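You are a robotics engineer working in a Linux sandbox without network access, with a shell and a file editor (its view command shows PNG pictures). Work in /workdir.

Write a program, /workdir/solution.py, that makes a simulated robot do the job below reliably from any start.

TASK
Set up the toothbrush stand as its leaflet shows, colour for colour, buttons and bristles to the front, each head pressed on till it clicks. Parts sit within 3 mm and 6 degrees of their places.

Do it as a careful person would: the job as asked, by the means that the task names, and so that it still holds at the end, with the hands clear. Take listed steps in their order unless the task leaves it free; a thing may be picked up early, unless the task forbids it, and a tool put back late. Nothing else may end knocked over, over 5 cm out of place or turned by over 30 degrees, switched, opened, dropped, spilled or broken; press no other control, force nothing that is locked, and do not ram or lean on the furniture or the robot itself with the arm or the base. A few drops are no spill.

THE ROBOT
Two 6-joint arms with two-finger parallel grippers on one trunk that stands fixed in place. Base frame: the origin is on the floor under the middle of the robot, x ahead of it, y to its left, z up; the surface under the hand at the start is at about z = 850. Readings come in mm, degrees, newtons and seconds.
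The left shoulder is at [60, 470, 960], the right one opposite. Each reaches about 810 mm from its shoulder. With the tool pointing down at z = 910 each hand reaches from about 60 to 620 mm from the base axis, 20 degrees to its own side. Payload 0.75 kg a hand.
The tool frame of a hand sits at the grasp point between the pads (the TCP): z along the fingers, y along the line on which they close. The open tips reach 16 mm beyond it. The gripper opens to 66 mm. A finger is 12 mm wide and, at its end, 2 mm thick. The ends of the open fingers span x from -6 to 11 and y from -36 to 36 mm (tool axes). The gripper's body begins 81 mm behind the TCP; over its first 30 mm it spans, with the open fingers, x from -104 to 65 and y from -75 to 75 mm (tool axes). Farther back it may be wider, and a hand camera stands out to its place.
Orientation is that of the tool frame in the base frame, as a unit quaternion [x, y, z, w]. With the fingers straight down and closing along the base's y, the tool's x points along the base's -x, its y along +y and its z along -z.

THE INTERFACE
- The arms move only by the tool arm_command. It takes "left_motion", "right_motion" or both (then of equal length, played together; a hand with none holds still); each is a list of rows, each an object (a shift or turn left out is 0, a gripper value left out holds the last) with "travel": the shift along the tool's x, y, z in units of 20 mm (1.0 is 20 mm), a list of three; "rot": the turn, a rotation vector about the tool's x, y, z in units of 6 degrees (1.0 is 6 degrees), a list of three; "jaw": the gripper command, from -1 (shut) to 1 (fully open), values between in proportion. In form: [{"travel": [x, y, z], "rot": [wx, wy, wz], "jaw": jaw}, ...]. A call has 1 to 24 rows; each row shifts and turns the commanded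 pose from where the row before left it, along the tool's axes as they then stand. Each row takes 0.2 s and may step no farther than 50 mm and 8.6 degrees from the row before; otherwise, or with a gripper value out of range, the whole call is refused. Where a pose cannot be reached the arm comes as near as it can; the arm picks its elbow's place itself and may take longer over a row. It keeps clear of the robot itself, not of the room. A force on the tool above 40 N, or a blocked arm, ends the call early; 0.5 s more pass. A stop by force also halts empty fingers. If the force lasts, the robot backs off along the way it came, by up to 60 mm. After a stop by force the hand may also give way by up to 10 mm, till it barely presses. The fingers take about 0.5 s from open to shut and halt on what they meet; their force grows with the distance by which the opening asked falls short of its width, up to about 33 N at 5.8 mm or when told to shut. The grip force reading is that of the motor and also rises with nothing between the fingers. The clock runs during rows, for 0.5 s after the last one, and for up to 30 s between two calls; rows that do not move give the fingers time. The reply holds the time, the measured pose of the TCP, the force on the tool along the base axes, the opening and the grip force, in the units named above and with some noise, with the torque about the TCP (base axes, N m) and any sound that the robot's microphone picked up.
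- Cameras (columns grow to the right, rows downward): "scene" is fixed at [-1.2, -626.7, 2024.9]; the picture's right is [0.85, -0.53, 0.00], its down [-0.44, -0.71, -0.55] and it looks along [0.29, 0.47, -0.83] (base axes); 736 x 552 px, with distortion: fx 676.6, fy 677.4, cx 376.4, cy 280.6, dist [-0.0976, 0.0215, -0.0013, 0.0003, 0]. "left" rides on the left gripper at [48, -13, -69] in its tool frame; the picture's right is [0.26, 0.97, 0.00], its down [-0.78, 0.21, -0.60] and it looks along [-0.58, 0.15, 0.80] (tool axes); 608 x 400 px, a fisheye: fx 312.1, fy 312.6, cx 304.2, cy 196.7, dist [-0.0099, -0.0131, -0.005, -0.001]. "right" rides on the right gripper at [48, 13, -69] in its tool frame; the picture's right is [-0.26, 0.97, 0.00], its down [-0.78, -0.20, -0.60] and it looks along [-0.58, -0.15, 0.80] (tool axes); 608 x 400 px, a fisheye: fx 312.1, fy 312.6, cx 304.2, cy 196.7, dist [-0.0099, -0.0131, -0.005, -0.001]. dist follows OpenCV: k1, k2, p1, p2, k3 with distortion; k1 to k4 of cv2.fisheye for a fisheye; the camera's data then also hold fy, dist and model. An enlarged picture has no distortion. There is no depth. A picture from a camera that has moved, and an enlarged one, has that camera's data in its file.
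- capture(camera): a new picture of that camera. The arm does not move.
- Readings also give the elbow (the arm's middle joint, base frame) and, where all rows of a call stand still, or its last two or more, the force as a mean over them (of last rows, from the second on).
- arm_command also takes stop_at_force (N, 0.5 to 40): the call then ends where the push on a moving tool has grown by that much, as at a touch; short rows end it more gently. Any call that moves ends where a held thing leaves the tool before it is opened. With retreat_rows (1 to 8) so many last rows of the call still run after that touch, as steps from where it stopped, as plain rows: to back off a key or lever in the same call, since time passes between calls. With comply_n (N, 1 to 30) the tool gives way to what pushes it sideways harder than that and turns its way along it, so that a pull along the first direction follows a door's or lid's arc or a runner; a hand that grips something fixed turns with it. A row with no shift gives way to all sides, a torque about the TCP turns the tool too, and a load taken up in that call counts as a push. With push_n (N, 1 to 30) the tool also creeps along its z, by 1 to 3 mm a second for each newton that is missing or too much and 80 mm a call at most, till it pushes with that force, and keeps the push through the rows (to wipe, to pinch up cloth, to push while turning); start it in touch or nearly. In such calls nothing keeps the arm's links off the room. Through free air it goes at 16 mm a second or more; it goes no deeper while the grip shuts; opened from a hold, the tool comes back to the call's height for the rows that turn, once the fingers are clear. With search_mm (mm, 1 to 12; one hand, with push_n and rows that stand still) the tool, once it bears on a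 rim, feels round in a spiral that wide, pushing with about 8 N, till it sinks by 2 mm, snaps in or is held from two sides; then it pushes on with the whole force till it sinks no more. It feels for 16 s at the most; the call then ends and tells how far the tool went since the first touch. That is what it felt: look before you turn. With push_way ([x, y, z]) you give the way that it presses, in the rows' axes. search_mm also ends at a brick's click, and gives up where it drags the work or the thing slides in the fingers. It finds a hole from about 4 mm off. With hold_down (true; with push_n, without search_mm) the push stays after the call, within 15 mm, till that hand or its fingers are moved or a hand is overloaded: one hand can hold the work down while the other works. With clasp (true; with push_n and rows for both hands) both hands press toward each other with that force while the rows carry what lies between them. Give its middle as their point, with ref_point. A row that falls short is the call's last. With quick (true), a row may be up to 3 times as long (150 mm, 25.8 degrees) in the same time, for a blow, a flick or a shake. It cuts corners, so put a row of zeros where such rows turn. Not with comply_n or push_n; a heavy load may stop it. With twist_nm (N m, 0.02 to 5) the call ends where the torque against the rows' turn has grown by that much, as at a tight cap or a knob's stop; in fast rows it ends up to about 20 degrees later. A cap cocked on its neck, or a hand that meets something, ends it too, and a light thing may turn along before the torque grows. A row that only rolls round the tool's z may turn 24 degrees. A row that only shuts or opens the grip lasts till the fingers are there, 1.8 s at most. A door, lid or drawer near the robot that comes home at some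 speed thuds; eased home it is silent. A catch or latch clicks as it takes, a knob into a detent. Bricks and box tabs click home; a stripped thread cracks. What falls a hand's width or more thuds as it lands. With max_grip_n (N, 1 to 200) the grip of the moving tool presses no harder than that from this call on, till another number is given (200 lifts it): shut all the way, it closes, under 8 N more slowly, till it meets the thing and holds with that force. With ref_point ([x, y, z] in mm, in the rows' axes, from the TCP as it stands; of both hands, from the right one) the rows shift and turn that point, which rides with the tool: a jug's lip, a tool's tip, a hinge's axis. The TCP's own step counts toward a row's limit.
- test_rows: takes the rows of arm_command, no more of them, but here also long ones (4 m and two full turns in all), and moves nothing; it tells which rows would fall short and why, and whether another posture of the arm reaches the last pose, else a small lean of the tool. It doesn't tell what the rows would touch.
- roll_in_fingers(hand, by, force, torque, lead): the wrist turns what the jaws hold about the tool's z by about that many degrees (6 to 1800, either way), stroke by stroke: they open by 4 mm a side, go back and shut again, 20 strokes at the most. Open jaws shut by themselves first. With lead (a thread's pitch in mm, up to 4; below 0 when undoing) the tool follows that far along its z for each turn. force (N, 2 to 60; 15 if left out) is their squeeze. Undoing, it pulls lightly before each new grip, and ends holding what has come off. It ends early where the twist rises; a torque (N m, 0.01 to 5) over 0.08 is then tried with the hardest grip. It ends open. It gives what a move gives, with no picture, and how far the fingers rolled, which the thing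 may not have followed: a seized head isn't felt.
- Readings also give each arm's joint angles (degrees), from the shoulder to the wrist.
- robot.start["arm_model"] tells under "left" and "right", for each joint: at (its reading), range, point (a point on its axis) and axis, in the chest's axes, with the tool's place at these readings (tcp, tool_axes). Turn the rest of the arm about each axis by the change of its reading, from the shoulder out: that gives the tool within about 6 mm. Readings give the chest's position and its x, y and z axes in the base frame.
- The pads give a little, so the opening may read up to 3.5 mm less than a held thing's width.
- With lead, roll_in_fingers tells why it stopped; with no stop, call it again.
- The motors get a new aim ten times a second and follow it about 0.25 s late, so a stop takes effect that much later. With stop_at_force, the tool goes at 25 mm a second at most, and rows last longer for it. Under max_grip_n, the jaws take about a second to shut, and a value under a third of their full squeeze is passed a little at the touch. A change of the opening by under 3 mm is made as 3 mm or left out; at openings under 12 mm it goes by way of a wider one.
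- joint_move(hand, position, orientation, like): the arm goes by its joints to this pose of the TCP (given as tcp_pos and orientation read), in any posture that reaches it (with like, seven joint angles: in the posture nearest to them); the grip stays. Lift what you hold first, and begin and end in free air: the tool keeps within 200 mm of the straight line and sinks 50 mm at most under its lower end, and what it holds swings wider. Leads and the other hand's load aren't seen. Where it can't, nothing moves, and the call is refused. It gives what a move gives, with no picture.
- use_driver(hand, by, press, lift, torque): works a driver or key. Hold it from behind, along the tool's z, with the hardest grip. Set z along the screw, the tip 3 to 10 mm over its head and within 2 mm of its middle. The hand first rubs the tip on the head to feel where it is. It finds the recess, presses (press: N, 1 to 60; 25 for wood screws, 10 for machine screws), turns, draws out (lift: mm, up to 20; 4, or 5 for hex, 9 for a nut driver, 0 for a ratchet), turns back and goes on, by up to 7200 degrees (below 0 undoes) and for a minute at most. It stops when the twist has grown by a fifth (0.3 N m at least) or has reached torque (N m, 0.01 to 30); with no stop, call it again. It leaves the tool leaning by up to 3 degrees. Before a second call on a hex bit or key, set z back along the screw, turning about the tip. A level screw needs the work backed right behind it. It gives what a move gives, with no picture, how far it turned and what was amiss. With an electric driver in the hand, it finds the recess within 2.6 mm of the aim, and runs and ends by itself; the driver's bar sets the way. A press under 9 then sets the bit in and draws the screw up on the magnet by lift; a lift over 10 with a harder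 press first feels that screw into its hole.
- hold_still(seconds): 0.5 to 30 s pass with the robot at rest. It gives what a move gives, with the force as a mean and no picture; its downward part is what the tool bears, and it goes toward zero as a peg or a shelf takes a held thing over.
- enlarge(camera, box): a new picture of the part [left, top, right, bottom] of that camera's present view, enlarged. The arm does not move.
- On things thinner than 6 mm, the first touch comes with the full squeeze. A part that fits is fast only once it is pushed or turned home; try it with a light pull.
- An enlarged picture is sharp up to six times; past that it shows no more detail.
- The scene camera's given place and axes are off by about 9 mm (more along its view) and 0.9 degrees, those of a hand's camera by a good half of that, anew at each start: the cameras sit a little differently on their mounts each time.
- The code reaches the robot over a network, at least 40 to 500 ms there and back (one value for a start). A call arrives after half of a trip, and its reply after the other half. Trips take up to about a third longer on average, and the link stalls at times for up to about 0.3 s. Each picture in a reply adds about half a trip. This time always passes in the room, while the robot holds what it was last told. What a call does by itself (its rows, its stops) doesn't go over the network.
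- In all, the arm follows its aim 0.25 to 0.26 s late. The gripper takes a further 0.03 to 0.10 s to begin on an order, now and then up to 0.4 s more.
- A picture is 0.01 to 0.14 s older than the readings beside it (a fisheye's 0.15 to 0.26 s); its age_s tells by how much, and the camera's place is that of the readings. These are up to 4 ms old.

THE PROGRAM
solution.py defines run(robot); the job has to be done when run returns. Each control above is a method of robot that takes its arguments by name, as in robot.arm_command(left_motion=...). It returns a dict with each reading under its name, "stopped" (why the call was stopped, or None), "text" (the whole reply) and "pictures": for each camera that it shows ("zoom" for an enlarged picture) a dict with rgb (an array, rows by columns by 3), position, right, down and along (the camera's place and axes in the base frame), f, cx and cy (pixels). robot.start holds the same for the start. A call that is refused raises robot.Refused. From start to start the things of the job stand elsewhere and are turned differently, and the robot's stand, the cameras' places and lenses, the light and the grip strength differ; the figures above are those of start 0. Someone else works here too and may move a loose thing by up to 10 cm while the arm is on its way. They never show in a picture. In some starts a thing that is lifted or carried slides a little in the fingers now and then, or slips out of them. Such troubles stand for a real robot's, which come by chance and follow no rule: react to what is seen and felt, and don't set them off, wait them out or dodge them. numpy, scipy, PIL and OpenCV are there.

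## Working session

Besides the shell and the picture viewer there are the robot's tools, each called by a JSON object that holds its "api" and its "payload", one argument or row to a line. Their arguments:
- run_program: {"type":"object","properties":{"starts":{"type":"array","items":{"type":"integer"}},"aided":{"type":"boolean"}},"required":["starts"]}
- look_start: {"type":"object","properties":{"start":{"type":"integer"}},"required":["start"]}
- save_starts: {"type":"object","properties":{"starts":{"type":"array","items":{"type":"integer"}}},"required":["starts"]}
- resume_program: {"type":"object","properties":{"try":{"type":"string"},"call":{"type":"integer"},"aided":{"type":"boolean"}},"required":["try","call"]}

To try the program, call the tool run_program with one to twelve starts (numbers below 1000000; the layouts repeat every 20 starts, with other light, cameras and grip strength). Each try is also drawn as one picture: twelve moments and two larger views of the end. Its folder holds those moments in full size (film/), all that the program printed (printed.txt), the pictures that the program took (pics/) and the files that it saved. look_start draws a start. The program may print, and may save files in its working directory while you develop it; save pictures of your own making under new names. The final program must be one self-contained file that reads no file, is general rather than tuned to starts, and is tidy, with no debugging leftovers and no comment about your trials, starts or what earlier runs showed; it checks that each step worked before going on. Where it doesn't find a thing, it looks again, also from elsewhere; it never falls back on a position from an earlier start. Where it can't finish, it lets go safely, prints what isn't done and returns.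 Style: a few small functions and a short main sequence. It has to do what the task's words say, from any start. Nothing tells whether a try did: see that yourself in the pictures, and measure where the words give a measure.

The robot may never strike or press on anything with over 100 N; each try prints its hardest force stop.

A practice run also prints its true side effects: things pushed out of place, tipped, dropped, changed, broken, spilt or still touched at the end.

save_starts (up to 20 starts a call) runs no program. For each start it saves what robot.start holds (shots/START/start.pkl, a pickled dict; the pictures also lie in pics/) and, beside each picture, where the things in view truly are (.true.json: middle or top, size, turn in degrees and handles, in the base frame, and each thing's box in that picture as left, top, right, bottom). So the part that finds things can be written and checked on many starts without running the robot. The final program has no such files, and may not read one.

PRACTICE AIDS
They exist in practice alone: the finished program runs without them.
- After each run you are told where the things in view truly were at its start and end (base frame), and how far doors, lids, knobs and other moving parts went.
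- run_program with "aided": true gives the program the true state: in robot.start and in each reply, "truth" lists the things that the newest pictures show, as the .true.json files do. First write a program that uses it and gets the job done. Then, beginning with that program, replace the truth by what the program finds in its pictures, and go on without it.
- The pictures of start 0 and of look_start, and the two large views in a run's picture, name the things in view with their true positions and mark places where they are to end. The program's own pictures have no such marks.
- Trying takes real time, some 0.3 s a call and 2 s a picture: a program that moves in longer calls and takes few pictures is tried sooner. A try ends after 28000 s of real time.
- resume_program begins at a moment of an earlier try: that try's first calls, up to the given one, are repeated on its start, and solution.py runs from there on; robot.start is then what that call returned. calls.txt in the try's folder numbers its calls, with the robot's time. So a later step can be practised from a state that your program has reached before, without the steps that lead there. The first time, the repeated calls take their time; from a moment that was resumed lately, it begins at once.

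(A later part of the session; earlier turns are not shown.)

```bash
cd /workdir; F='s/ (bar|whitH|blacH|pinkH|blueR|yellR|greeR|cup|tube|flos|head|cove) [^ ]*z[0-9]+//g'; awk '/MARK bar/{f=1} f' runs/048_start110/log.txt | sed -E "$F" | grep -v -E "  go .*contact" | cut -c1-170 | head -70
```

```text
[62] MARK bar cpu 10
[62] stroke left -120 35 20 20
[64]   go [ 263. -481. 1192.] miss [-0.3 -0.8  1.4] dq [-0.13 -0.16 -0.16 -0.11 -0.06  0.17] F [-1. -0.  0.] w 66.0 
[67]   go [552.  21. 940.] miss [ 1.1  1.5 -2.9] dq [ 0.21  0.23  0.02 -0.22 -0.   -0.15] F [ 8. -7.  1.] w 53.7 
[68] view 31 l base .87/.85/s.5/z1
[69]   go [551.  21. 911.] miss [0.8 0.1 4.2] dq [ 0.18 -0.24 -0.29 -0.59  0.22 -0.  ] F [ 1. -1.  1.] w 53.7 
[70]   go [551.  21. 911.] miss [-0.5 -0.3  1.8] dq [-0.09 -0.16 -0.02  0.16  0.15 -0.18] F [ 1. -1.  2.] w 53.7 
[71]   go [551.  21. 911.] miss [ 0.  -1.1  2. ] dq [-0.08 -0.16  0.05  0.11 -0.27 -0.17] F [-1. -1.  2.] w 53.7 
[72]   go [551.  21. 911.] miss [-0.3 -0.7  0.7] dq [-0.06 -0.06  0.04  0.01 -0.11  0.03] F [-4.  5. -0.] w 53.7 
[73] view 32 l base .89/.81/s.5/z0
[74]   go [551.  22. 895.] miss [-0.9 -0.9 -0.7] dq [-0.07  0.03  0.07 -0.19 -0.1  -0.12] F [ 1. -1.  2.] w 53.7 
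[75]   go [551.  22. 895.] miss [-0.3 -1.   1. ] dq [-0.03 -0.09  0.06 -0.19 -0.21 -0.09] F [-4.  4. -1.] w 53.7 
[76]   go [551.  22. 895.] miss [0.8 0.4 0.1] dq [-0.03  0.14 -0.26  0.44  0.22 -0.07] F [-5.  5.  0.] w 53.7 
[77] grip 39.4
[78] drag 2 39.4 -0.9 [-0.5  5.   1.5] [13.7 -3.7  2.3]
[79] drag 5 39.4 -2.4 [0.7 9.8 2.6] [12.  -3.   2.1]
[80] drag 8 39.4 -4.5 [ 1.1 13.1  4.9] [12.1 -1.8  1. ]
[81] drag 11 39.4 -4.4 [ 0.7 14.5  5.1] [11.  -0.3  1.8]
[82] drag 14 39.4 -4.3 [ 0.4 14.3  5.2] [9.5 0.1 1.7]
[83] drag 17 39.4 -4.4 [ 0.2 13.7  5.6] [10.5  0.7  2.1]
[84] drag 19 39.1 -4.5 [ 0.6 12.6  5.4] [11.3 -1.6  0.2]
[87]   go [461.   6. 940.] miss [ 0.   0.4 -4.6] dq [ 0.03  0.47 -0.13 -0.09  0.2   0.32] F [ 0.  0. -2.] w 53.0 
[88]   go [ 352.   68. 1067.] miss [ 1.1  0.7 -1. ] dq [ 0.03  0.17 -0.08  0.3   0.15 -0.48] F [-0.  1. -1.] w 53.0 
[89]   spy base [438, 2, 869] y88 t0 d86
[89] view 33 l base .92/.93/s.9/z2
[89] base [436.   -1.4 850. ] 87.72456992151588
[89] stroke left -160 25 5 5
[91]   go [469.   1. 941.] miss [-0.4  0.6  3.7] dq [ 0.06 -0.49  0.27 -0.18 -0.01 -0.2 ] F [-5.  5. -1.] w 53.0 
[92] view 34 l base .89/.87/s.5/z1
[93]   go [468.   1. 912.] miss [1.1 1.3 0.6] dq [ 0.09 -0.23  0.34  0.19 -0.31 -0.31] F [ 1. -0.  2.] w 53.0 
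[94]   go [468.   1. 912.] miss [ 0.1  0.4 -0.9] dq [ 0.07  0.02  0.15 -0.16 -0.11  0.2 ] F [-6.  6. -1.] w 53.0 
[95] view 35 l base .89/.84/s.5/z1
[96]   go [468.   1. 896.] miss [1.2 0.1 1. ] dq [ 0.1   0.27 -0.72  0.05  0.62  0.26] F [ 1. -1.  1.] w 53.0 
[97]   go [468.   1. 896.] miss [ 0.7  0.6 -1.5] dq [ 0.06  0.24 -0.21  0.11  0.19 -0.28] F [ 6. -6. -1.] w 53.0 
[98]   go [468.   1. 896.] miss [ 0.6  0.4 -1.3] dq [ 0.08  0.15 -0.04 -0.06 -0.02 -0.1 ] F [ 5. -5. -2.] w 53.0 
[99]   go [468.   1. 896.] miss [ 0.3  0.2 -0.6] dq [ 0.04  0.07 -0.01 -0.02 -0.01  0.42] F [ 4. -4. -2.] w 53.0 
[100] grip 38.8
[101] drag 2 38.8 -0.2 [ 3.3  4.9 -1.2] [13.4 -1.2  1.7]
[102] drag 4 38.8 -0.6 [ 3.8  4.4 -1.1] [10.4  0.6  0.1]
[105]   go [457.  -2. 945.] miss [-0.7 -0.1 -1.5] dq [-0.   -0.06  0.42 -0.2  -0.32 -0.24] F [ 0.  0. -2.] w 53.7 
[106]   go [ 352.   68. 1067.] miss [1.9 0.3 0.6] dq [ 0.27 -0.   -0.07 -0.17 -0.21  0.3 ] F [ 1.  1. -0.] w 53.7 
[107]   spy base [427, -3, 869] y89 t0 d12
[107] view 36 l base .90/.93/s.9/z1
[107] base [424.7  -5.7 850. ] 88.9072185519394
[107] stroke right 0 40 21 21
[108]   go [ 259.  489. 1190.] miss [0.5 0.7 1.4] dq [-0.01 -0.05 -0.22  0.19 -0.16  0.06] F [ 1. -1.  3.] w 53.7 
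[111]   go [461.  65. 944.] miss [ 2.8 -1.  -3.5] dq [-0.23  0.44 -0.19  0.06 -0.14  0.1 ] F [ 1.  1. -0.] w 39.1 
[112] view 37 r base .96/.87/s.2/z1
[113]   go [462.  64. 916.] miss [ 1.5 -0.9  1.4] dq [-0.22  0.11 -0.44  0.13  0.43  0.04] F [1. 1. 1.] w 39.1 
[114]   go [462.  64. 916.] miss [ 0.8 -0.3  0.4] dq [-0.04  0.02 -0.14 -0.18  0.04 -0.  ] F [6. 6. 0.] w 39.1 
[115] view 38 r base .91/.84/s.3/z3
[116]   go [464.  65. 900.] miss [-0.2  0.1 -0.2] dq [ 0.01  0.25 -0.56 -0.28  0.57 -0.02] F [2. 1. 2.] w 39.1 
[117] grip 25.8
[118] drag 2 28.2 0.5 [ 1.  -0.3 -0.8] [6.1 5.3 3.9]
[119] drag 5 33.0 0.7 [ 0.8 -0.1 -0.8] [4.2 2.1 3. ]
[120] drag 8 37.1 2.9 [-0.8  6.2 -1.9] [-1.8 -3.2  6.8]
[123]   go [471.  57. 946.] miss [ 0.1 -0.9 -7.7] dq [-0.09  0.45  0.48  0.19 -0.47 -0.48] F [ 0.  2. -3.] w 39.8 
[124]   go [ 352.  -78. 1069.] miss [-0.1 -0.9 -1.1] dq [-0.11 -0.15  0.41  0.14 -0.23 -0.17] F [-1.  0. -1.] w 39.8 
[125]   spy base [425, 1, 869] y75 t0 d4
[125] view 39 r base .92/.95/s.6/z1
[125] base [422.8  -1.8 850. ] 74.45434721911634
[125] stroke right 0 40 21 21
[127]   go [477.  58. 943.] miss [ 0.2 -0.2  3.5] dq [ 0.   -0.28 -0.1  -0.21  0.13  0.46] F [2. 2. 0.] w 39.8 
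[128] view 40 r base .97/.87/s.2/z1
[129]   go [477.  57. 914.] miss [-0.7  0.1  1.8] dq [-0.01 -0.29  0.32  0.39 -0.15 -0.33] F [2. 0. 1.] w 39.8 
[130]   go [477.  57. 914.] miss [-1.2 -0.5 -1.4] dq [-0.03 -0.1   0.45  0.46 -0.09 -0.36] F [-5. -5. -0.] w 39.8 
[131]   go [477.  57. 914.] miss [-0.2  0.1 -0.1] dq [-0.04  0.03  0.01  0.32  0.05 -0.1 ] F [-4. -4. -1.] w 39.8 
[132] view 41 r base .96/.86/s.3/z1
[133]   go [477.  57. 898.] miss [ 0.4 -0.2  1.3] dq [-0.07 -0.19  0.24  0.38 -0.25 -0.7 ] F [2. 1. 2.] w 39.8 
[134]   go [477.  57. 898.] miss [ 1.3 -0.3 -0.3] dq [ 0.01  0.2  -0.46 -0.77  0.23  1.01] F [-6. -6.  0.] w 39.8 
```

View /workdir/runs/048_start110/film.png

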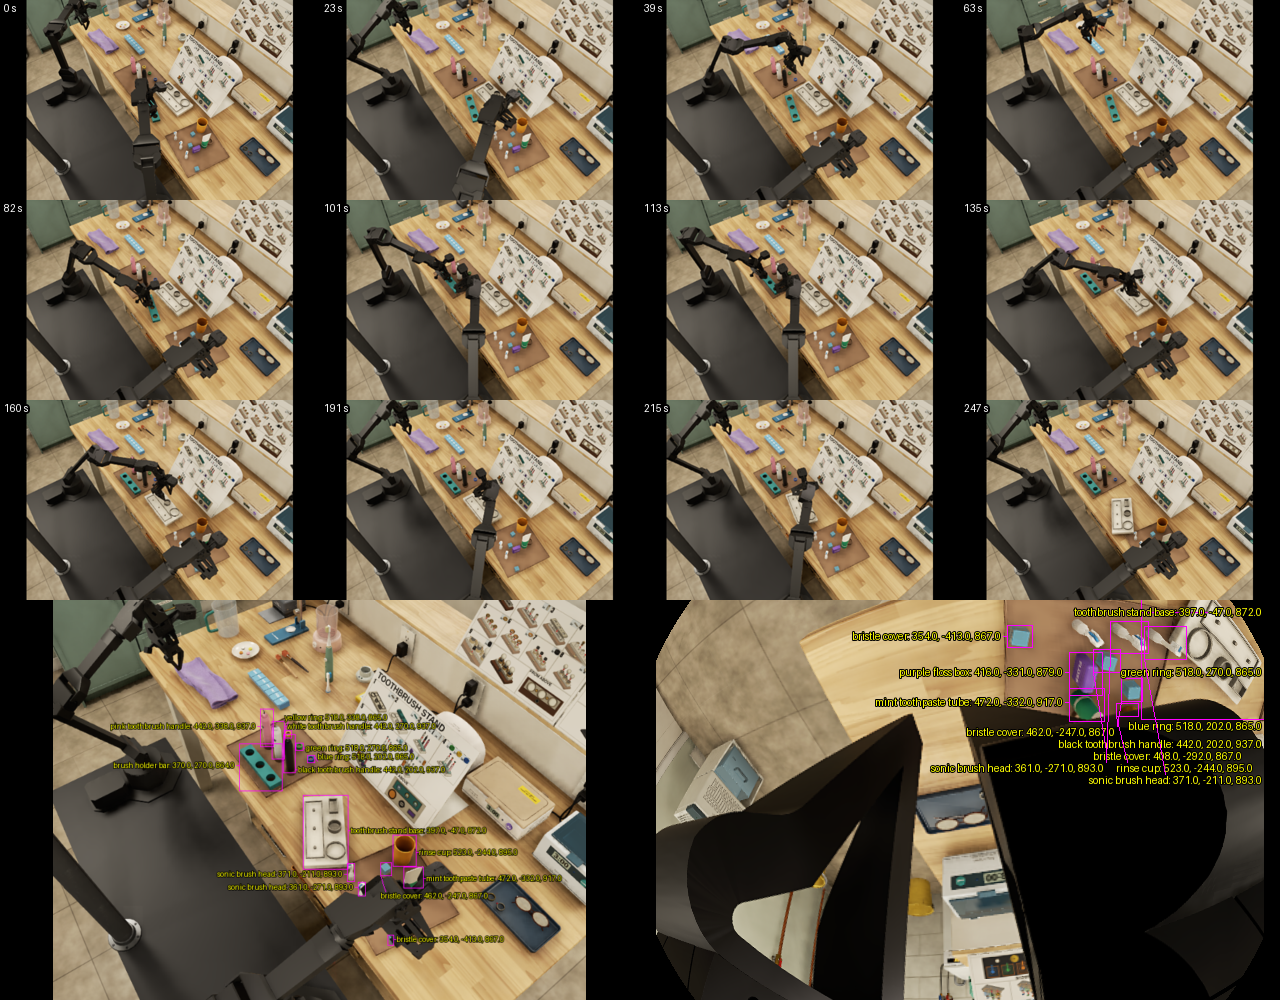

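```bash
cd /workdir; wc -l src/*.py; cat src/e_arm.py
```

```text
  103 src/a_geo.py
  122 src/b_solid.py
   97 src/c_parts.py
  264 src/d_see.py
  108 src/e_arm.py
  356 src/f_world.py
  149 src/g_plan.py
   89 src/h_survey.py
  100 src/i_base.py
  383 src/j_pick.py
  184 src/k_main.py
 1955 total
from d_see import *  # DEV

# ---------------------------------------------------------------- the arms

UPPER, CROOK, FOREARM, HAND = np.hypot(300, 59.55), np.arctan2(59.55, 300), 300.0, 199.8
LOWEST, HIGHEST = np.array([[-170, -95, 30, -165, 10, -170], [170, 64, 165, 165, 120, 170]]) * DEG
STRETCH = 602.0  # the farthest that the wrist gets from the shoulder
FRICTION = np.array([0.3, 0.62, 0.38, 0.1, 0.05, 0.35]) * DEG  # how far each joint trails its aim
STIFFNESS = np.array([130, 270, 230, 45, 70, 10]) * 1000.0  # N mm per radian
WEIGHTS = np.array([12.5, 9.2, 6.0])  # N, as borne at the elbow, the wrist and the middle of the hand


def aimed(p, azimuth, tilt):
    """The tool at p with level jaws, leaning from straight down towards the azimuth."""
    return pose(rz(azimuth) @ ry(np.pi - tilt), p)


def linkage(shoulder, q):
    """The tool's pose, and a point on each joint's axis with that axis."""
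    waist = rz(q[0])
    elbow = shoulder + waist @ ry(q[1] + CROOK)[:, 2] * UPPER
    fore = waist @ ry(q[1] + q[2])
    wrist, rolled = elbow + fore[:, 2] * FOREARM, fore @ rz(q[3])
    R = rolled @ ry(q[4]) @ rz(q[5])
    axes = np.array([UP, waist[:, 1], waist[:, 1], fore[:, 2], rolled[:, 1], R[:, 2]])
    return pose(R, wrist + R[:, 2] * HAND), np.array([shoulder, shoulder, elbow, wrist, wrist, wrist]), axes


def angles(shoulder, T, flip=1):
    """The joint angles for a pose of the tool; beyond reach the elbow comes out straight."""
    wrist = T[:3, 3] - HAND * T[:3, 2] - shoulder
    d, slope = norm(wrist), np.arctan2(norm(wrist[:2]), wrist[2])
    a, b = (np.arccos(np.clip((u * u + d * d - v * v) / (2 * u * d), -1, 1)) for u, v in ((UPPER, FOREARM), (FOREARM, UPPER)))
    M = (rz(heading(wrist)) @ ry(slope + b)).T @ T[:3, :3]
    return np.array([heading(wrist), slope - a - CROOK, a + b + CROOK, np.arctan2(flip * M[1, 2], flip * M[0, 2]),
                     flip * lean(M), np.arctan2(flip * M[2, 1], -flip * M[2, 0])])


class Motors:
    """One arm as its motors know it: what they read, and what they must be told to get somewhere."""

    def __init__(self, robot, hand):
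        self.robot, self.hand, self.side = robot, hand, 1 if hand == "left" else -1
        self.shoulder = np.array([60.0, 470.0 * self.side, 960.0])
        self.bias, self.way = np.zeros(6), np.zeros(6)
        self.note(robot.start)
        self.aim = self.q - self.sag(self.q)

    def note(self, reply):
        reading = {key[len(self.hand) + 1:]: value for key, value in reply.items() if key.startswith(self.hand + "_")}
        self.read = pose(Rotation.from_quat(reading["orientation"]).as_matrix(), reading["tcp_pos"])
        self.posture = reading["joint angles"]
        self.q = angles(self.shoulder, self.read, np.copysign(1, self.posture[5]))
        self.width, self.force = reading["gripper_width"], np.array(reading["force"])

    def place(self, q):
        return linkage(self.shoulder, q)[0]

    def sag(self, q):
        T, points, axes = linkage(self.shoulder, q)
        arms = np.array([points[2] - points[1], points[3] - points[2], 100 * T[:3, 2]]) * WEIGHTS[:, None]
        moments = np.cross(np.cumsum(arms[::-1], 0)[::-1], -UP)
        return (moments[[0, 0, 1, 2, 2, 2]] * axes).sum(1) / STIFFNESS

    def give(self, q, force, point):
        """How far the aim has to lie beyond q for the tool to push with a force at a point."""
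        _, points, axes = linkage(self.shoulder, q)
        return np.cross(axes, point - points) @ force / STIFFNESS

    def aims(self, path, extra=0.0):
        """Aims that make the joints pass along a path against their sag and friction."""
        aims, last = [], self.q
        for q in path:
            self.way = np.clip((q - last) / (0.08 * DEG), -1, 1)
            aims.append(q - self.sag(q) + self.bias + self.way * FRICTION)
            last = q
        return np.add(aims, extra)

    def rows(self, aims):
        """The rows of arm_command that lead through the aims."""
        rows = []
        for aim in aims:
            A, B = self.place(self.aim), self.place(aim)
            step = offset(A, B)
            n = int(max(norm(step[:3]) / 48, norm(step[3:]) / (8.4 * DEG))) + 1
            for k in range(n):
                travel = rot(step[3:] * k / n).T @ step[:3] / n
                rows.append({"travel": (travel / 20).tolist(), "rot": (step[3:] / n / (6 * DEG)).tolist()})
            self.aim = aim
        return rows

    def learn(self, goal):
        """Take in how far the joints that moved freely came to rest from the goal."""
        self.bias += np.where(np.abs(self.way) > 0.99, 0.4, 0.2) * (goal - self.q).clip(-0.6 * DEG, 0.6 * DEG)

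    @property
    def lead(self):
        """How far each joint's aim lies beyond it."""
        return self.aim + self.sag(self.q) - self.bias - self.q

    @property
    def pressing(self):
        """How far the tool stays behind its aim."""
        return norm(self.place(self.q + self.lead)[:3, 3] - self.read[:3, 3])

    def hang_free(self):
        """The arm touches nothing, so no joint trails its aim by more than its friction."""
        self.bias += self.lead - self.lead.clip(-FRICTION, FRICTION)
```

```bash
cd /workdir; cat src/k_main.py
```

```text
from j_pick import *  # DEV

# ---------------------------------------------------------------- the job

BRUSHES = ("pink", "green", 65), ("white", "blue", -65), ("black", "yellow", 0)  # handle, ring and place along the bar
POCKETS = ("cup", CUP_AT), ("tube", TUBE_AT), ("floss", FLOSS_AT)


def easiest(world, things, host, seat):
    return min((Job(world, arm, thing, host, seat) for arm in (world.left, world.right) for thing in things), key=lambda job: job.cost)


def free_spots(world, thing):
    """The roomiest places on the trays for a thing to be set down."""
    others = world.obstacles([world.left, world.right, thing])
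    room = np.min([shape.distance(apply(inv(T), world.spots + 12 * UP)) for shape, T in others], 0)
    spots = [world.spots[i] for i in np.argsort(-room)[:8] if room[i] > thing.shape.high[0] + 12]
    period = thing.kind.period
    return [pose(rz(turn), spot) for spot in spots for turn in (np.arange(4) * period / 4 if period else [0])]


def relay(world, things, host, seat, limit):
    """The job that sets one of the things, or a neighbour in their way, down so that the seat is then reached for less than the limit."""
    def cost_with(mover, there):
        start, mover.local = mover.local, there
        cost = easiest(world, [mover] if mover in things else things, host, seat).cost
        mover.local = start
        return cost

    loose = [t for t in world.things[1:] if t.known and not t.placed and t not in things]
    neighbours = [t for t in loose if any(norm((t.middle - thing.middle)[:2]) < 130 for thing in things)]
    best = None
    for mover in things + neighbours:
        if mover in things or cost_with(mover, shift(z=-1000)) < limit:
            for there in free_spots(world, mover):
                second = cost_with(mover, there)
                job = easiest(world, [mover], None, there) if second < limit else None
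                if job and job.cost < limit:
                    best, limit = job, max(job.cost, second)
                if limit < 2.7:
                    return best
    return best


def put(world, word, host, seat):
    """Bring a part of a sort to a seat; if no one grip suits both ends, it or a neighbour is first set down elsewhere."""
    for thing in world.named(word):  # DEV
        if thing.placed and thing.parent is host and norm(thing.local[:3, 3] - seat[:3, 3]) < 9:  # DEV
            return thing  # DEV
    things = [thing for thing in world.named(word) if not thing.placed]
    for _ in range(7):
        for thing in things:
            locate(world, thing)
        job = direct = easiest(world, things, host, seat)
        if direct.cost > 5.5:
            job = relay(world, things, host, seat, direct.cost - 2) or direct
        if job.thing not in things:
            locate(world, job.thing)
            job = easiest(world, [job.thing], None, job.seat)
        if job.cost >= HOPELESS:
            raise Stuck(f"the {job.thing.name} is out of reach")
        if job.do() and job is direct:
            return job.thing
        if job.thing in things:
            things = [job.thing]
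    raise Stuck(f"the {word} can't be put in its place")


def yaw_on(thing, host):
    return heading((inv(host.pose) @ thing.pose)[:, 0])


def look_from_front(world, height):
    """A view of the stand from each hand."""
    point = apply(world.base.pose, (*ROW, height))
    for arm in (world.left, world.right):
        world.visit(arm, world.viewpoints(arm, point, 250, -30 * arm.side * DEG, 50 * DEG, world.things))
    return [world.look(arm) for arm in (world.left, world.right)]


def true_up(world, handle):
    """Turn a handle in the bar, if need be, so that it faces the front with any head that it bears."""
    heads = [head for head in world.named("head") if head.parent is handle]
    look_from_front(world, 150)
    handle.loosen(0.2, (0.3, 0.3, 3))
    for arm in (world.left, world.right):
        world.look(arm, apply(handle.pose, 98 * UP), 30).find_turn(handle)
    for arm, head in itertools.product((world.left, world.right), heads):
        head.loosen(0.1, (0.1, 0.1, 1.5))
        world.look(arm, apply(head.pose, 55 * UP), 32).see_tufts(head)
    yaws = np.array([yaw_on(thing, world.base) for thing in (handle, *heads)])
    note("yaws", handle.name, yaws / DEG)  # DEV
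    if np.abs(yaws).max() > 3.8 * DEG and abs(yaws.mean()) > 2 * DEG:
        job = easiest(world, [handle], handle.parent, handle.local @ pose(rz(-yaws.mean())))
        if job.cost < HOPELESS:
            try:
                job.grasp()
                job.insert(is_in=True)
            except Stuck:
                job.arm.jaws(job.width + MARGIN)


def look_around(world):
    if world.fixtures:  # DEV
        return  # DEV
    on_the_left = [thing for thing in world.things if thing.name.endswith(("bar", "handle", "ring"))]
    for arm, things in ((world.right, [t for t in world.things if t not in on_the_left]), (world.left, on_the_left)):
        world.park(world.other(arm))
        calibrate(world, arm)
        survey(world, arm, things)
    for arm in (world.left, world.right):
        survey(world, arm, world.things)
    note("unknown", [t.name for t in world.things if not t.known])  # DEV
    furnish(world)
    note("mark", world, "surveyed")  # DEV


def face_base(world):
    if world.named("bar")[0].placed:  # DEV
        return  # DEV
    if norm(world.named("bar")[0].pose[:2, 3] - world.pivot[:2]) < 170:
        put(world, "bar", None, world.bar_spot)
    turn_base(world)
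    slide_base(world, world.site)
    note("mark", world, "faced")  # DEV


def set_up(world):
    base = world.base
    bar = put(world, "bar", base, shift(*ROW, DECK))
    bar.local = bar.local @ pose(rz(np.pi * (bar.local[0, 0] < 0)))
    handles = [put(world, f"{colour} handle", bar, shift(x)) for colour, _, x in BRUSHES]
    for k in (0, 2, 1):
        put(world, f"{BRUSHES[k][1]} ring", handles[k], shift(z=136))
    for handle in handles:
        if any(t.placed for t in world.named("head")):  # DEV
            break  # DEV
        true_up(world, handle)
    heads = [put(world, "head", handles[k], pose(rz(-0.7 * yaw_on(handles[k], base)), 145 * UP)) for k in (1, 2, 0)]
    for handle in handles:
        if any(t.placed for t in world.named("cover")):  # DEV
            break  # DEV
        true_up(world, handle)
    note("mark", world, "trued")  # DEV
    for head in heads:
        put(world, "cover", head, shift(0, -3.9, 54.3) @ pose(rz(-yaw_on(head, base) / 2)))
    for word, at in POCKETS:
        put(world, word, base, shift(*at, DECK))


def inspect(world):
    """Look whether all is still in its place; the covers answer for the heads under them."""
    views = look_from_front(world, 110)
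    for thing in world.things[1:]:
        answers = [view.seen[thing] for view in views]
        thing.placed = thing.shape is HEAD or any(answers) or False not in answers


def let_go(world, arm):
    """Set down what a hand still holds, and take the hand away."""
    if arm.held:
        arm.slide((TABLE - 10 - arm.held.pose[2, 3]) * UP, stop_at_force=10)
        arm.jaws(66)
        arm.held = None
        arm.follow(arm.line(arm.tool.pose @ shift(z=-50)))
    world.park(arm)


def run(robot):
    world = World(robot)
    world = note("world", world) or world  # DEV
    try:
        look_around(world)
        face_base(world)
        set_up(world)
        inspect(world)
    except (Stuck, robot.Refused) as trouble:
        note("FAIL", __import__("traceback").format_exc())  # DEV
        print(f"Stopped: {trouble}.")
    for arm in (world.left, world.right):
        with contextlib.suppress(Stuck, robot.Refused):
            let_go(world, arm)
    undone = [thing.name for thing in world.things[1:] if not thing.placed]
    print("Not in place: " + ", ".join(undone) if undone else "The stand is set up.")
```

```bash
cd /workdir; cat src/f_world.py
```

```text
from e_arm import *  # DEV

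# ---------------------------------------------------------------- what is known, and how well

SLACK = doubt(1.0, 0.25)
SLIP = doubt((5, 1.5, 5), (3, 10, 3))  # how a part may have slid in the fingers, in the tool's axes
ROOM = np.array([[225, -640], [690, 560]])


class Belief:
    """The joint covariance of all frames: a Kalman filter that calibrates the arms while it places the parts."""

    def __init__(self, size):
        self.frames, self.cov = [], np.zeros((6 * size, 6 * size))

    def absorb(self, fit, J):
        """Take in a fit of a pose that depends on the unknowns as J tells."""
        link = self.cov @ J.T
        gain = link @ np.linalg.inv(np.eye(6) + fit.information @ (J @ link + fit.error))
        self.cov -= gain @ fit.information @ link.T
        self.cov = (self.cov + self.cov.T) / 2
        for frame in self.frames:
            frame.correct(gain[frame.slot] @ fit.pull)


class Frame:
    """A pose relative to a parent frame, or to the room. Its error is a twist in the parent's axes."""

    def __init__(self, belief, parent=None, local=np.eye(4), spread=np.zeros(6)):
        self.belief, self.slot = belief, slice(6 * len(belief.frames), 6 * len(belief.frames) + 6)
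        belief.frames.append(self)
        self.reset(parent, local, spread)

    def reset(self, parent, local, spread):
        self.parent, self.local = parent, local
        self.forget(0, spread)

    def forget(self, keep, spread, about=np.eye(4)):
        """Keep a share of what is known of the frame and add new doubt, given about a place in its own axes."""
        self.belief.cov[self.slot] *= keep
        self.belief.cov[:, self.slot] *= keep
        L = adjoint(self.local @ about) * spread
        self.belief.cov[self.slot, self.slot] += L @ L.T

    def correct(self, d):
        self.local = nudged(self.local, adjoint(inv(self.local)) @ d)

    @property
    def pose(self):
        return self.parent.pose @ self.local if self.parent else self.local

    def twists(self):
        return adjoint(self.parent.pose) if self.parent else np.eye(6)

    def sway(self):
        """How the frame moves in the room with each of the belief's unknowns."""
        J = self.parent.sway() if self.parent else np.zeros((6, len(self.belief.cov)))
        J[:, self.slot] = self.twists()
        return J

    def against(self, other):
        """How the frame moves, in its own axes, as seen from another."""
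        return adjoint(inv(self.pose)) @ (self.sway() - (other.sway() if other else 0))

    def spread(self, other):
        J = self.against(other)
        return np.sqrt(np.diag(J @ self.belief.cov @ J.T).clip(0))

    def attach(self, parent):
        """Go with another parent from now on."""
        local = inv(parent.pose) @ self.pose if parent else self.pose
        J, cov = adjoint(local) @ self.against(parent), self.belief.cov
        cov[self.slot] = J @ cov
        cov[:, self.slot] = cov @ J.T
        self.parent, self.local = parent, local


class Chain(Frame):
    """An arm's links, whose joints stand off their readings by unknown angles."""

    def __init__(self, belief, motors):
        super().__init__(belief, spread=np.array([1.2, 0.4, 0.4, 3.0, 1.8, 3.5]) * DEG)
        self.motors, self.errors = motors, np.zeros(6)

    def correct(self, d):
        self.errors = self.errors + d

    @property
    def pose(self):
        return self.motors.place(self.motors.q + self.errors)

    def twists(self):
        _, points, axes = linkage(self.motors.shoulder, self.motors.q + self.errors)
        return np.c_[np.cross(points, axes), axes].T


class Thing(Frame):
    def __init__(self, belief, name, kind):
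        super().__init__(belief)
        self.name, self.kind, self.shape = name, kind, kind.shape
        self.known = self.turn_known = self.placed = self.astray = False
        self.failed_grips = []

    def loosen(self, mm, degrees):
        """Add doubt along and about the room's axes."""
        self.forget(1, doubt(mm, degrees), pose(self.pose[:3, :3].T, self.shape.middle))

    def slip(self, share):
        self.forget(1, share * SLIP, inv(self.local))

    @property
    def middle(self):
        return apply(self.pose, self.shape.middle)


class Arm(Motors):
    """An arm as it truly stands."""

    def __init__(self, robot, hand, belief):
        super().__init__(robot, hand)
        self.lens = Picture(robot.start["pictures"][hand])
        self.mount = inv(self.read) @ self.lens.place
        self.chain = Chain(belief, self)
        self.tool = Frame(belief, self.chain, spread=SLACK)
        self.camera = Frame(belief, self.tool, self.mount, doubt((3.5, 3.5, 6), 0.45))
        self.held, self.clicked = None, False

    def update(self, reply):
        """Take in new readings; the error that the model doesn't explain changes as the arm travels."""
        before = self.read
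        self.note(reply)
        keep = np.exp(-norm(offset(before, self.read) * (1, 1, 1, 200, 200, 200)) / 500)
        self.tool.local = nudged(np.eye(4), keep * offset(np.eye(4), self.tool.local))
        self.tool.forget(keep, np.sqrt(1 - keep ** 2) * SLACK)

    def parts(self):
        return [(PALM, self.tool.pose), (jaws_shape(round(self.width, 1)), self.tool.pose)]

    def joints(self, T):
        """The readings at which the tool truly is at T."""
        return angles(self.shoulder, T @ inv(self.tool.local)) - self.chain.errors

    def truly(self, q):
        return self.place(q + self.chain.errors) @ self.tool.local

    def reach(self, T):
        """The readings for T if the arm gets there, else None."""
        q = self.joints(T)
        return q if (q > LOWEST).all() and (q < HIGHEST).all() else None

    def line(self, T, step=6.0):
        """A straight path from here to T."""
        here = self.tool.pose
        d = offset(here, T)
        n = int(max(norm(d[:3]) / step, norm(d[3:]) * 300 / step)) + 1
        return [self.joints(nudged(here, d * (k + 1) / n)) for k in range(n)]

    def sweep(self, corners):
        """A path from here through joint angles, eased at its corners."""
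        path, last = [], self.q
        for q in corners:
            span = max(norm(self.place(q)[:3, 3] - self.place(last)[:3, 3]) / 26, np.abs(q - last).max() / (4 * DEG))
            n = int(span) + 2
            path += [last + (q - last) * (1 - np.cos(np.pi * (k + 1) / n)) / 2 for k in range(n)]
            last = q
        return path

    def send(self, rows, **options):
        """Play rows; false if the robot stopped them."""
        for first in range(0, len(rows), 24):
            reply = self.robot.arm_command(**{self.hand + "_motion": rows[first:first + 24]}, **options)
            self.update(reply)
            self.clicked = self.clicked or "snap" in reply["text"] or "click" in reply["text"]
            if reply["stopped"]:
                self.rest()
                return False
        return True

    def rest(self):
        """Tell the arm outright to stay where it is, so that its aim is known again."""
        self.aim, self.bias = self.q - self.sag(self.q), np.zeros(6)
        T = self.place(self.aim)
        with contextlib.suppress(self.robot.Refused):
            self.update(self.robot.joint_move(hand=self.hand, position=T[:3, 3].tolist(), like=list(self.posture),
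                                              orientation=Rotation.from_matrix(T[:3, :3]).as_quat().tolist()))
            note("rest", self.read[:3, 3] - self.place(self.aim + self.sag(self.aim))[:3, 3])  # DEV

    def follow(self, path, extra=0.0, free=True):
        done = self.send(self.rows(self.aims(path, extra)) + [{}])
        note("follow", self, path[-1], free)  # DEV
        if done and free:
            self.learn(path[-1])
        return done

    def miss(self, T):
        """How far the fingertips, or the foot of what they hold, are from where they would be at T."""
        points = [(0, 0, 10)] + ([self.held.local[:3, 3]] if self.held else [])
        return norm(apply(T, points) - apply(self.tool.pose, points)).max()

    def settle(self, T, within=0.8, tries=5):
        """Go to T and creep up on it; returns the miss that is left."""
        free = self.follow(self.line(T))
        for _ in range(tries):
            if free and self.miss(T) > within:
                free = self.follow([self.joints(T)])
        return self.miss(T)

    def slide(self, d, **options):
        """Shift the aim without turning it, which the robot follows far more finely than a turn."""
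        A, n = self.place(self.aim), int(norm(d) / 2) + 1
        wrist = A[:3, 3] + d - HAND * A[:3, 2] - self.shoulder
        d = d - wrist * max(1 - STRETCH / norm(wrist), 0)
        self.aim = angles(self.shoulder, shift(*d) @ A)
        return self.send([{"travel": (A[:3, :3].T @ d / n / 20).tolist()}] * n + [{}], **options)

    def slope(self, T):
        """The way up from T, per mm of height, along which shoulder and elbow each keep their direction."""
        q = self.joints(T)
        d = np.subtract(*[linkage(self.shoulder, a)[1][3] for a in (q - np.array([0, 0.45, 0.9, 0, 0, 0]) * DEG, q)])
        return d / d[2]

    def jaws(self, width, **options):
        return self.send([{"jaw": float(np.clip(width / 33 - 1, -1, 1))}, {}], **options)


class View:
    """A picture from a hand's camera, and the fitting of things to it."""

    def __init__(self, world, arm, data):
        self.arm, self.other, self.things, self.fixtures = arm, world.other(arm), world.things, world.fixtures
        self.picture = Picture(data)
        self.lens = inv(arm.read @ arm.mount) @ self.picture.place
        self.jaws = jaws_shape(round(arm.width, 1))

    @property
    def pose(self):
        return self.arm.camera.pose @ self.lens

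    def screens(self, thing):
        """What may stand between the camera and a thing."""
        camera = inv(self.pose)
        screens = [(self.jaws, camera @ self.arm.tool.pose, 0.8 + norm(self.arm.camera.spread(self.arm.tool)[:3]))]
        if norm(self.other.tool.pose[:3, 3] - thing.middle) < 250:
            screens += [(shape, camera @ T, 1.2) for shape, T in self.other.parts()]
        screens += [(shape, camera @ T, 0) for shape, T in self.fixtures if norm(T[:3, 3] - thing.pose[:3, 3]) < 30]
        at = apply(camera, thing.middle)
        for other in self.things:
            there = apply(camera, other.middle)
            apart = np.arccos(np.clip(at @ there / norm(at) / norm(there), -1, 1))
            if other is not thing and other.known and apart < 1.5 * (thing.shape.radius / norm(at) + other.shape.radius / norm(there)):
                screens.append((other.shape, camera @ other.pose, -0.3))
        return screens

    def fit(self, thing, screens=None, shape=None):
        J, T = thing.against(self.arm.camera), inv(self.pose) @ thing.pose
        if thing.shape is TUBE and (thing in (self.arm.held, self.other.held) or inv(T)[2, 3] < 170):
            shape = TUBE_SIDE
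        screens = self.screens(thing) if screens is None else screens
        return Fit(shape or thing.shape, T, J @ thing.belief.cov @ J.T, self.picture, screens), J

    def track(self, thing):
        """True if the thing is about where it was thought to be, False if it isn't, None if the view can't tell."""
        at = apply(inv(self.pose), thing.middle)
        margin = -self.picture.focal[0] * thing.shape.radius / norm(at)
        if norm(at) > 520 or not self.picture.holds(self.picture.project(at), margin) and norm(at) > 200:
            return None
        fit, J = self.fit(thing)
        note("track", self, thing, fit)  # DEV
        if fit.length < 40:
            return None
        if thing is self.arm.held and fit.length > 100 and (fit.edges < 0.75 or fit.surprise > 6):
            fit = self.slid(thing, fit)
        if fit.edges > 0.54 and fit.surprise < 6:
            thing.belief.absorb(fit, J)
            return True
        return False if fit.edges < 0.4 or fit.length > 150 else None

    def slid(self, thing, fit):
        """The fit of a held thing, unless one in which it has slid in the fingers is clearly better."""
        cov = thing.belief.cov.copy()
        thing.slip(1)
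        wide, _ = self.fit(thing)
        note("slid", thing.name, *np.round([fit.edges, wide.edges, wide.length / fit.length], 2), offset(fit.T, wide.T) / doubt(1, 1))  # DEV
        if wide.edges > max(fit.edges + 0.12 * (fit.surprise < 6), 0.62) and wide.length > 0.7 * fit.length:
            return wide
        thing.belief.cov = cov
        return fit

    def find_held(self, thing):
        """Find a thing that has slid far down between the fingers."""
        def merit(local):
            thing.local = local
            fit, _ = self.fit(thing)
            note("hangs", offset(start, local)[2], fit.edges, fit.colour)  # DEV
            return fit.edges + fit.colour

        thing.slip(1)
        start = thing.local  # DEV
        thing.local = max([thing.local @ shift(z=-drop) for drop in range(0, 60, 8)], key=merit)
        self.track(thing)

    def find(self, thing):
        """Search the whole view for a thing."""
        kind, shape = thing.kind, thing.shape
        step = np.clip(np.ptp(shape.solids[0].points, axis=0)[:2].min() / 7, 3, 7)
        spots = np.mgrid[ROOM[0, 0]:ROOM[1, 0]:step, ROOM[0, 1]:ROOM[1, 1]:step, :1].reshape(3, -1).T
        spots = spots[norm(spots[:, :2] - self.pose[:2, 3]) < 330]
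        bodies = [(t.shape.solids[0], inv(t.pose)) for t in self.things if t.known and t is not thing]

        def vacant(points):
            return np.min([np.full(len(points), 9.0)] + [body.distance(apply(T, points)) for body, T in bodies], 0) > 4

        def try_at(T):
            thing.reset(None, T, np.zeros(6))
            thing.loosen((step, step, 0.3 if shape is BASE else 2.5), 4 if lies(T) else (0.2, 0.2, 10 * bool(kind.period)))
            return self.fit(thing)

        spots, best = spots[vacant(spots + (0, 0, kind.level + 4))], None
        scan, marks = (edge_sightings, shape.points) if shape is BASE else (sightings, [shape.middle] + [(0, 0, 0)] * thing.astray)
        for T in likeliest(scan(shape, kind.rests(thing.astray), spots, self.picture, self.pose), marks, 4 + 4 * thing.astray):
            fit, _ = try_at(T)
            note("find", self, thing, fit)  # DEV
            share, edges, colour = (0.42, 0.82, 0.7 * kind.colour) if lies(T) else (0.55, kind.edges, kind.colour)
            likely = fit.share > share and fit.edges > edges and fit.colour > colour
            if likely and vacant(apply(self.pose @ fit.T, [8 * UP]))[0] and (not best or fit.edges + fit.colour > best[0]):
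                best = fit.edges + fit.colour, T
        if best:
            fit, J = try_at(best[1])
            thing.loosen((300, 300, 0), (0, 0, 90 * bool(kind.period or lies(best[1]))))
            thing.belief.absorb(fit, J)
            thing.known, thing.turn_known = True, kind.period < 6 and shape is not TUBE or shape is BASE
        return bool(best)

    def find_turn(self, thing):
        """Try a thing at every turn about its axis that it may have, and take the one that stands out."""
        period, T, screens = thing.kind.period, inv(self.pose) @ thing.pose, self.screens(thing)
        turns = np.arange(-36, 37, 4) * DEG if thing.turn_known else np.arange(0, period - DEG, 4 * DEG)
        scores = np.array([turn_score(thing.shape, T @ pose(rz(turn)), self.picture, screens) for turn in turns])
        best = turns[scores.argmax()]
        rivals = np.abs(wrap(turns - best, period)) > (14 if thing.shape is HEAD else 35) * DEG
        note("turn", thing.name, *np.round([best / DEG, scores.max(), scores[rivals].max()]))  # DEV
        if scores.max() - scores[rivals].max() > 5 and (abs(best) > 6 * DEG or not thing.turn_known):
            thing.local = thing.local @ pose(rz(best))
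            thing.loosen(0.2, (0, 0, 4))
            thing.turn_known = bool(self.track(thing)) or thing.turn_known

    def see_tufts(self, thing):
        """Take a head's turn from the tips of its tufts; false if they don't show well."""
        eye = apply(inv(thing.pose), self.pose[:3, 3])
        if thing.shape is not HEAD or -eye[1] < 0.57 * norm(eye[:2]) or self.picture.focal[0] < 3.5 * norm(eye - TUFTS.middle):
            return False
        fit, J = self.fit(thing, [], TUFTS)
        note("tufts", self.arm.hand, *np.round([fit.edges, fit.share, heading(eye) / DEG + 90, offset(inv(self.pose) @ thing.pose, fit.T)[5] / DEG], 2))  # DEV
        if fit.edges > 0.8:
            thing.belief.absorb(fit, J)
        return fit.edges > 0.8
```

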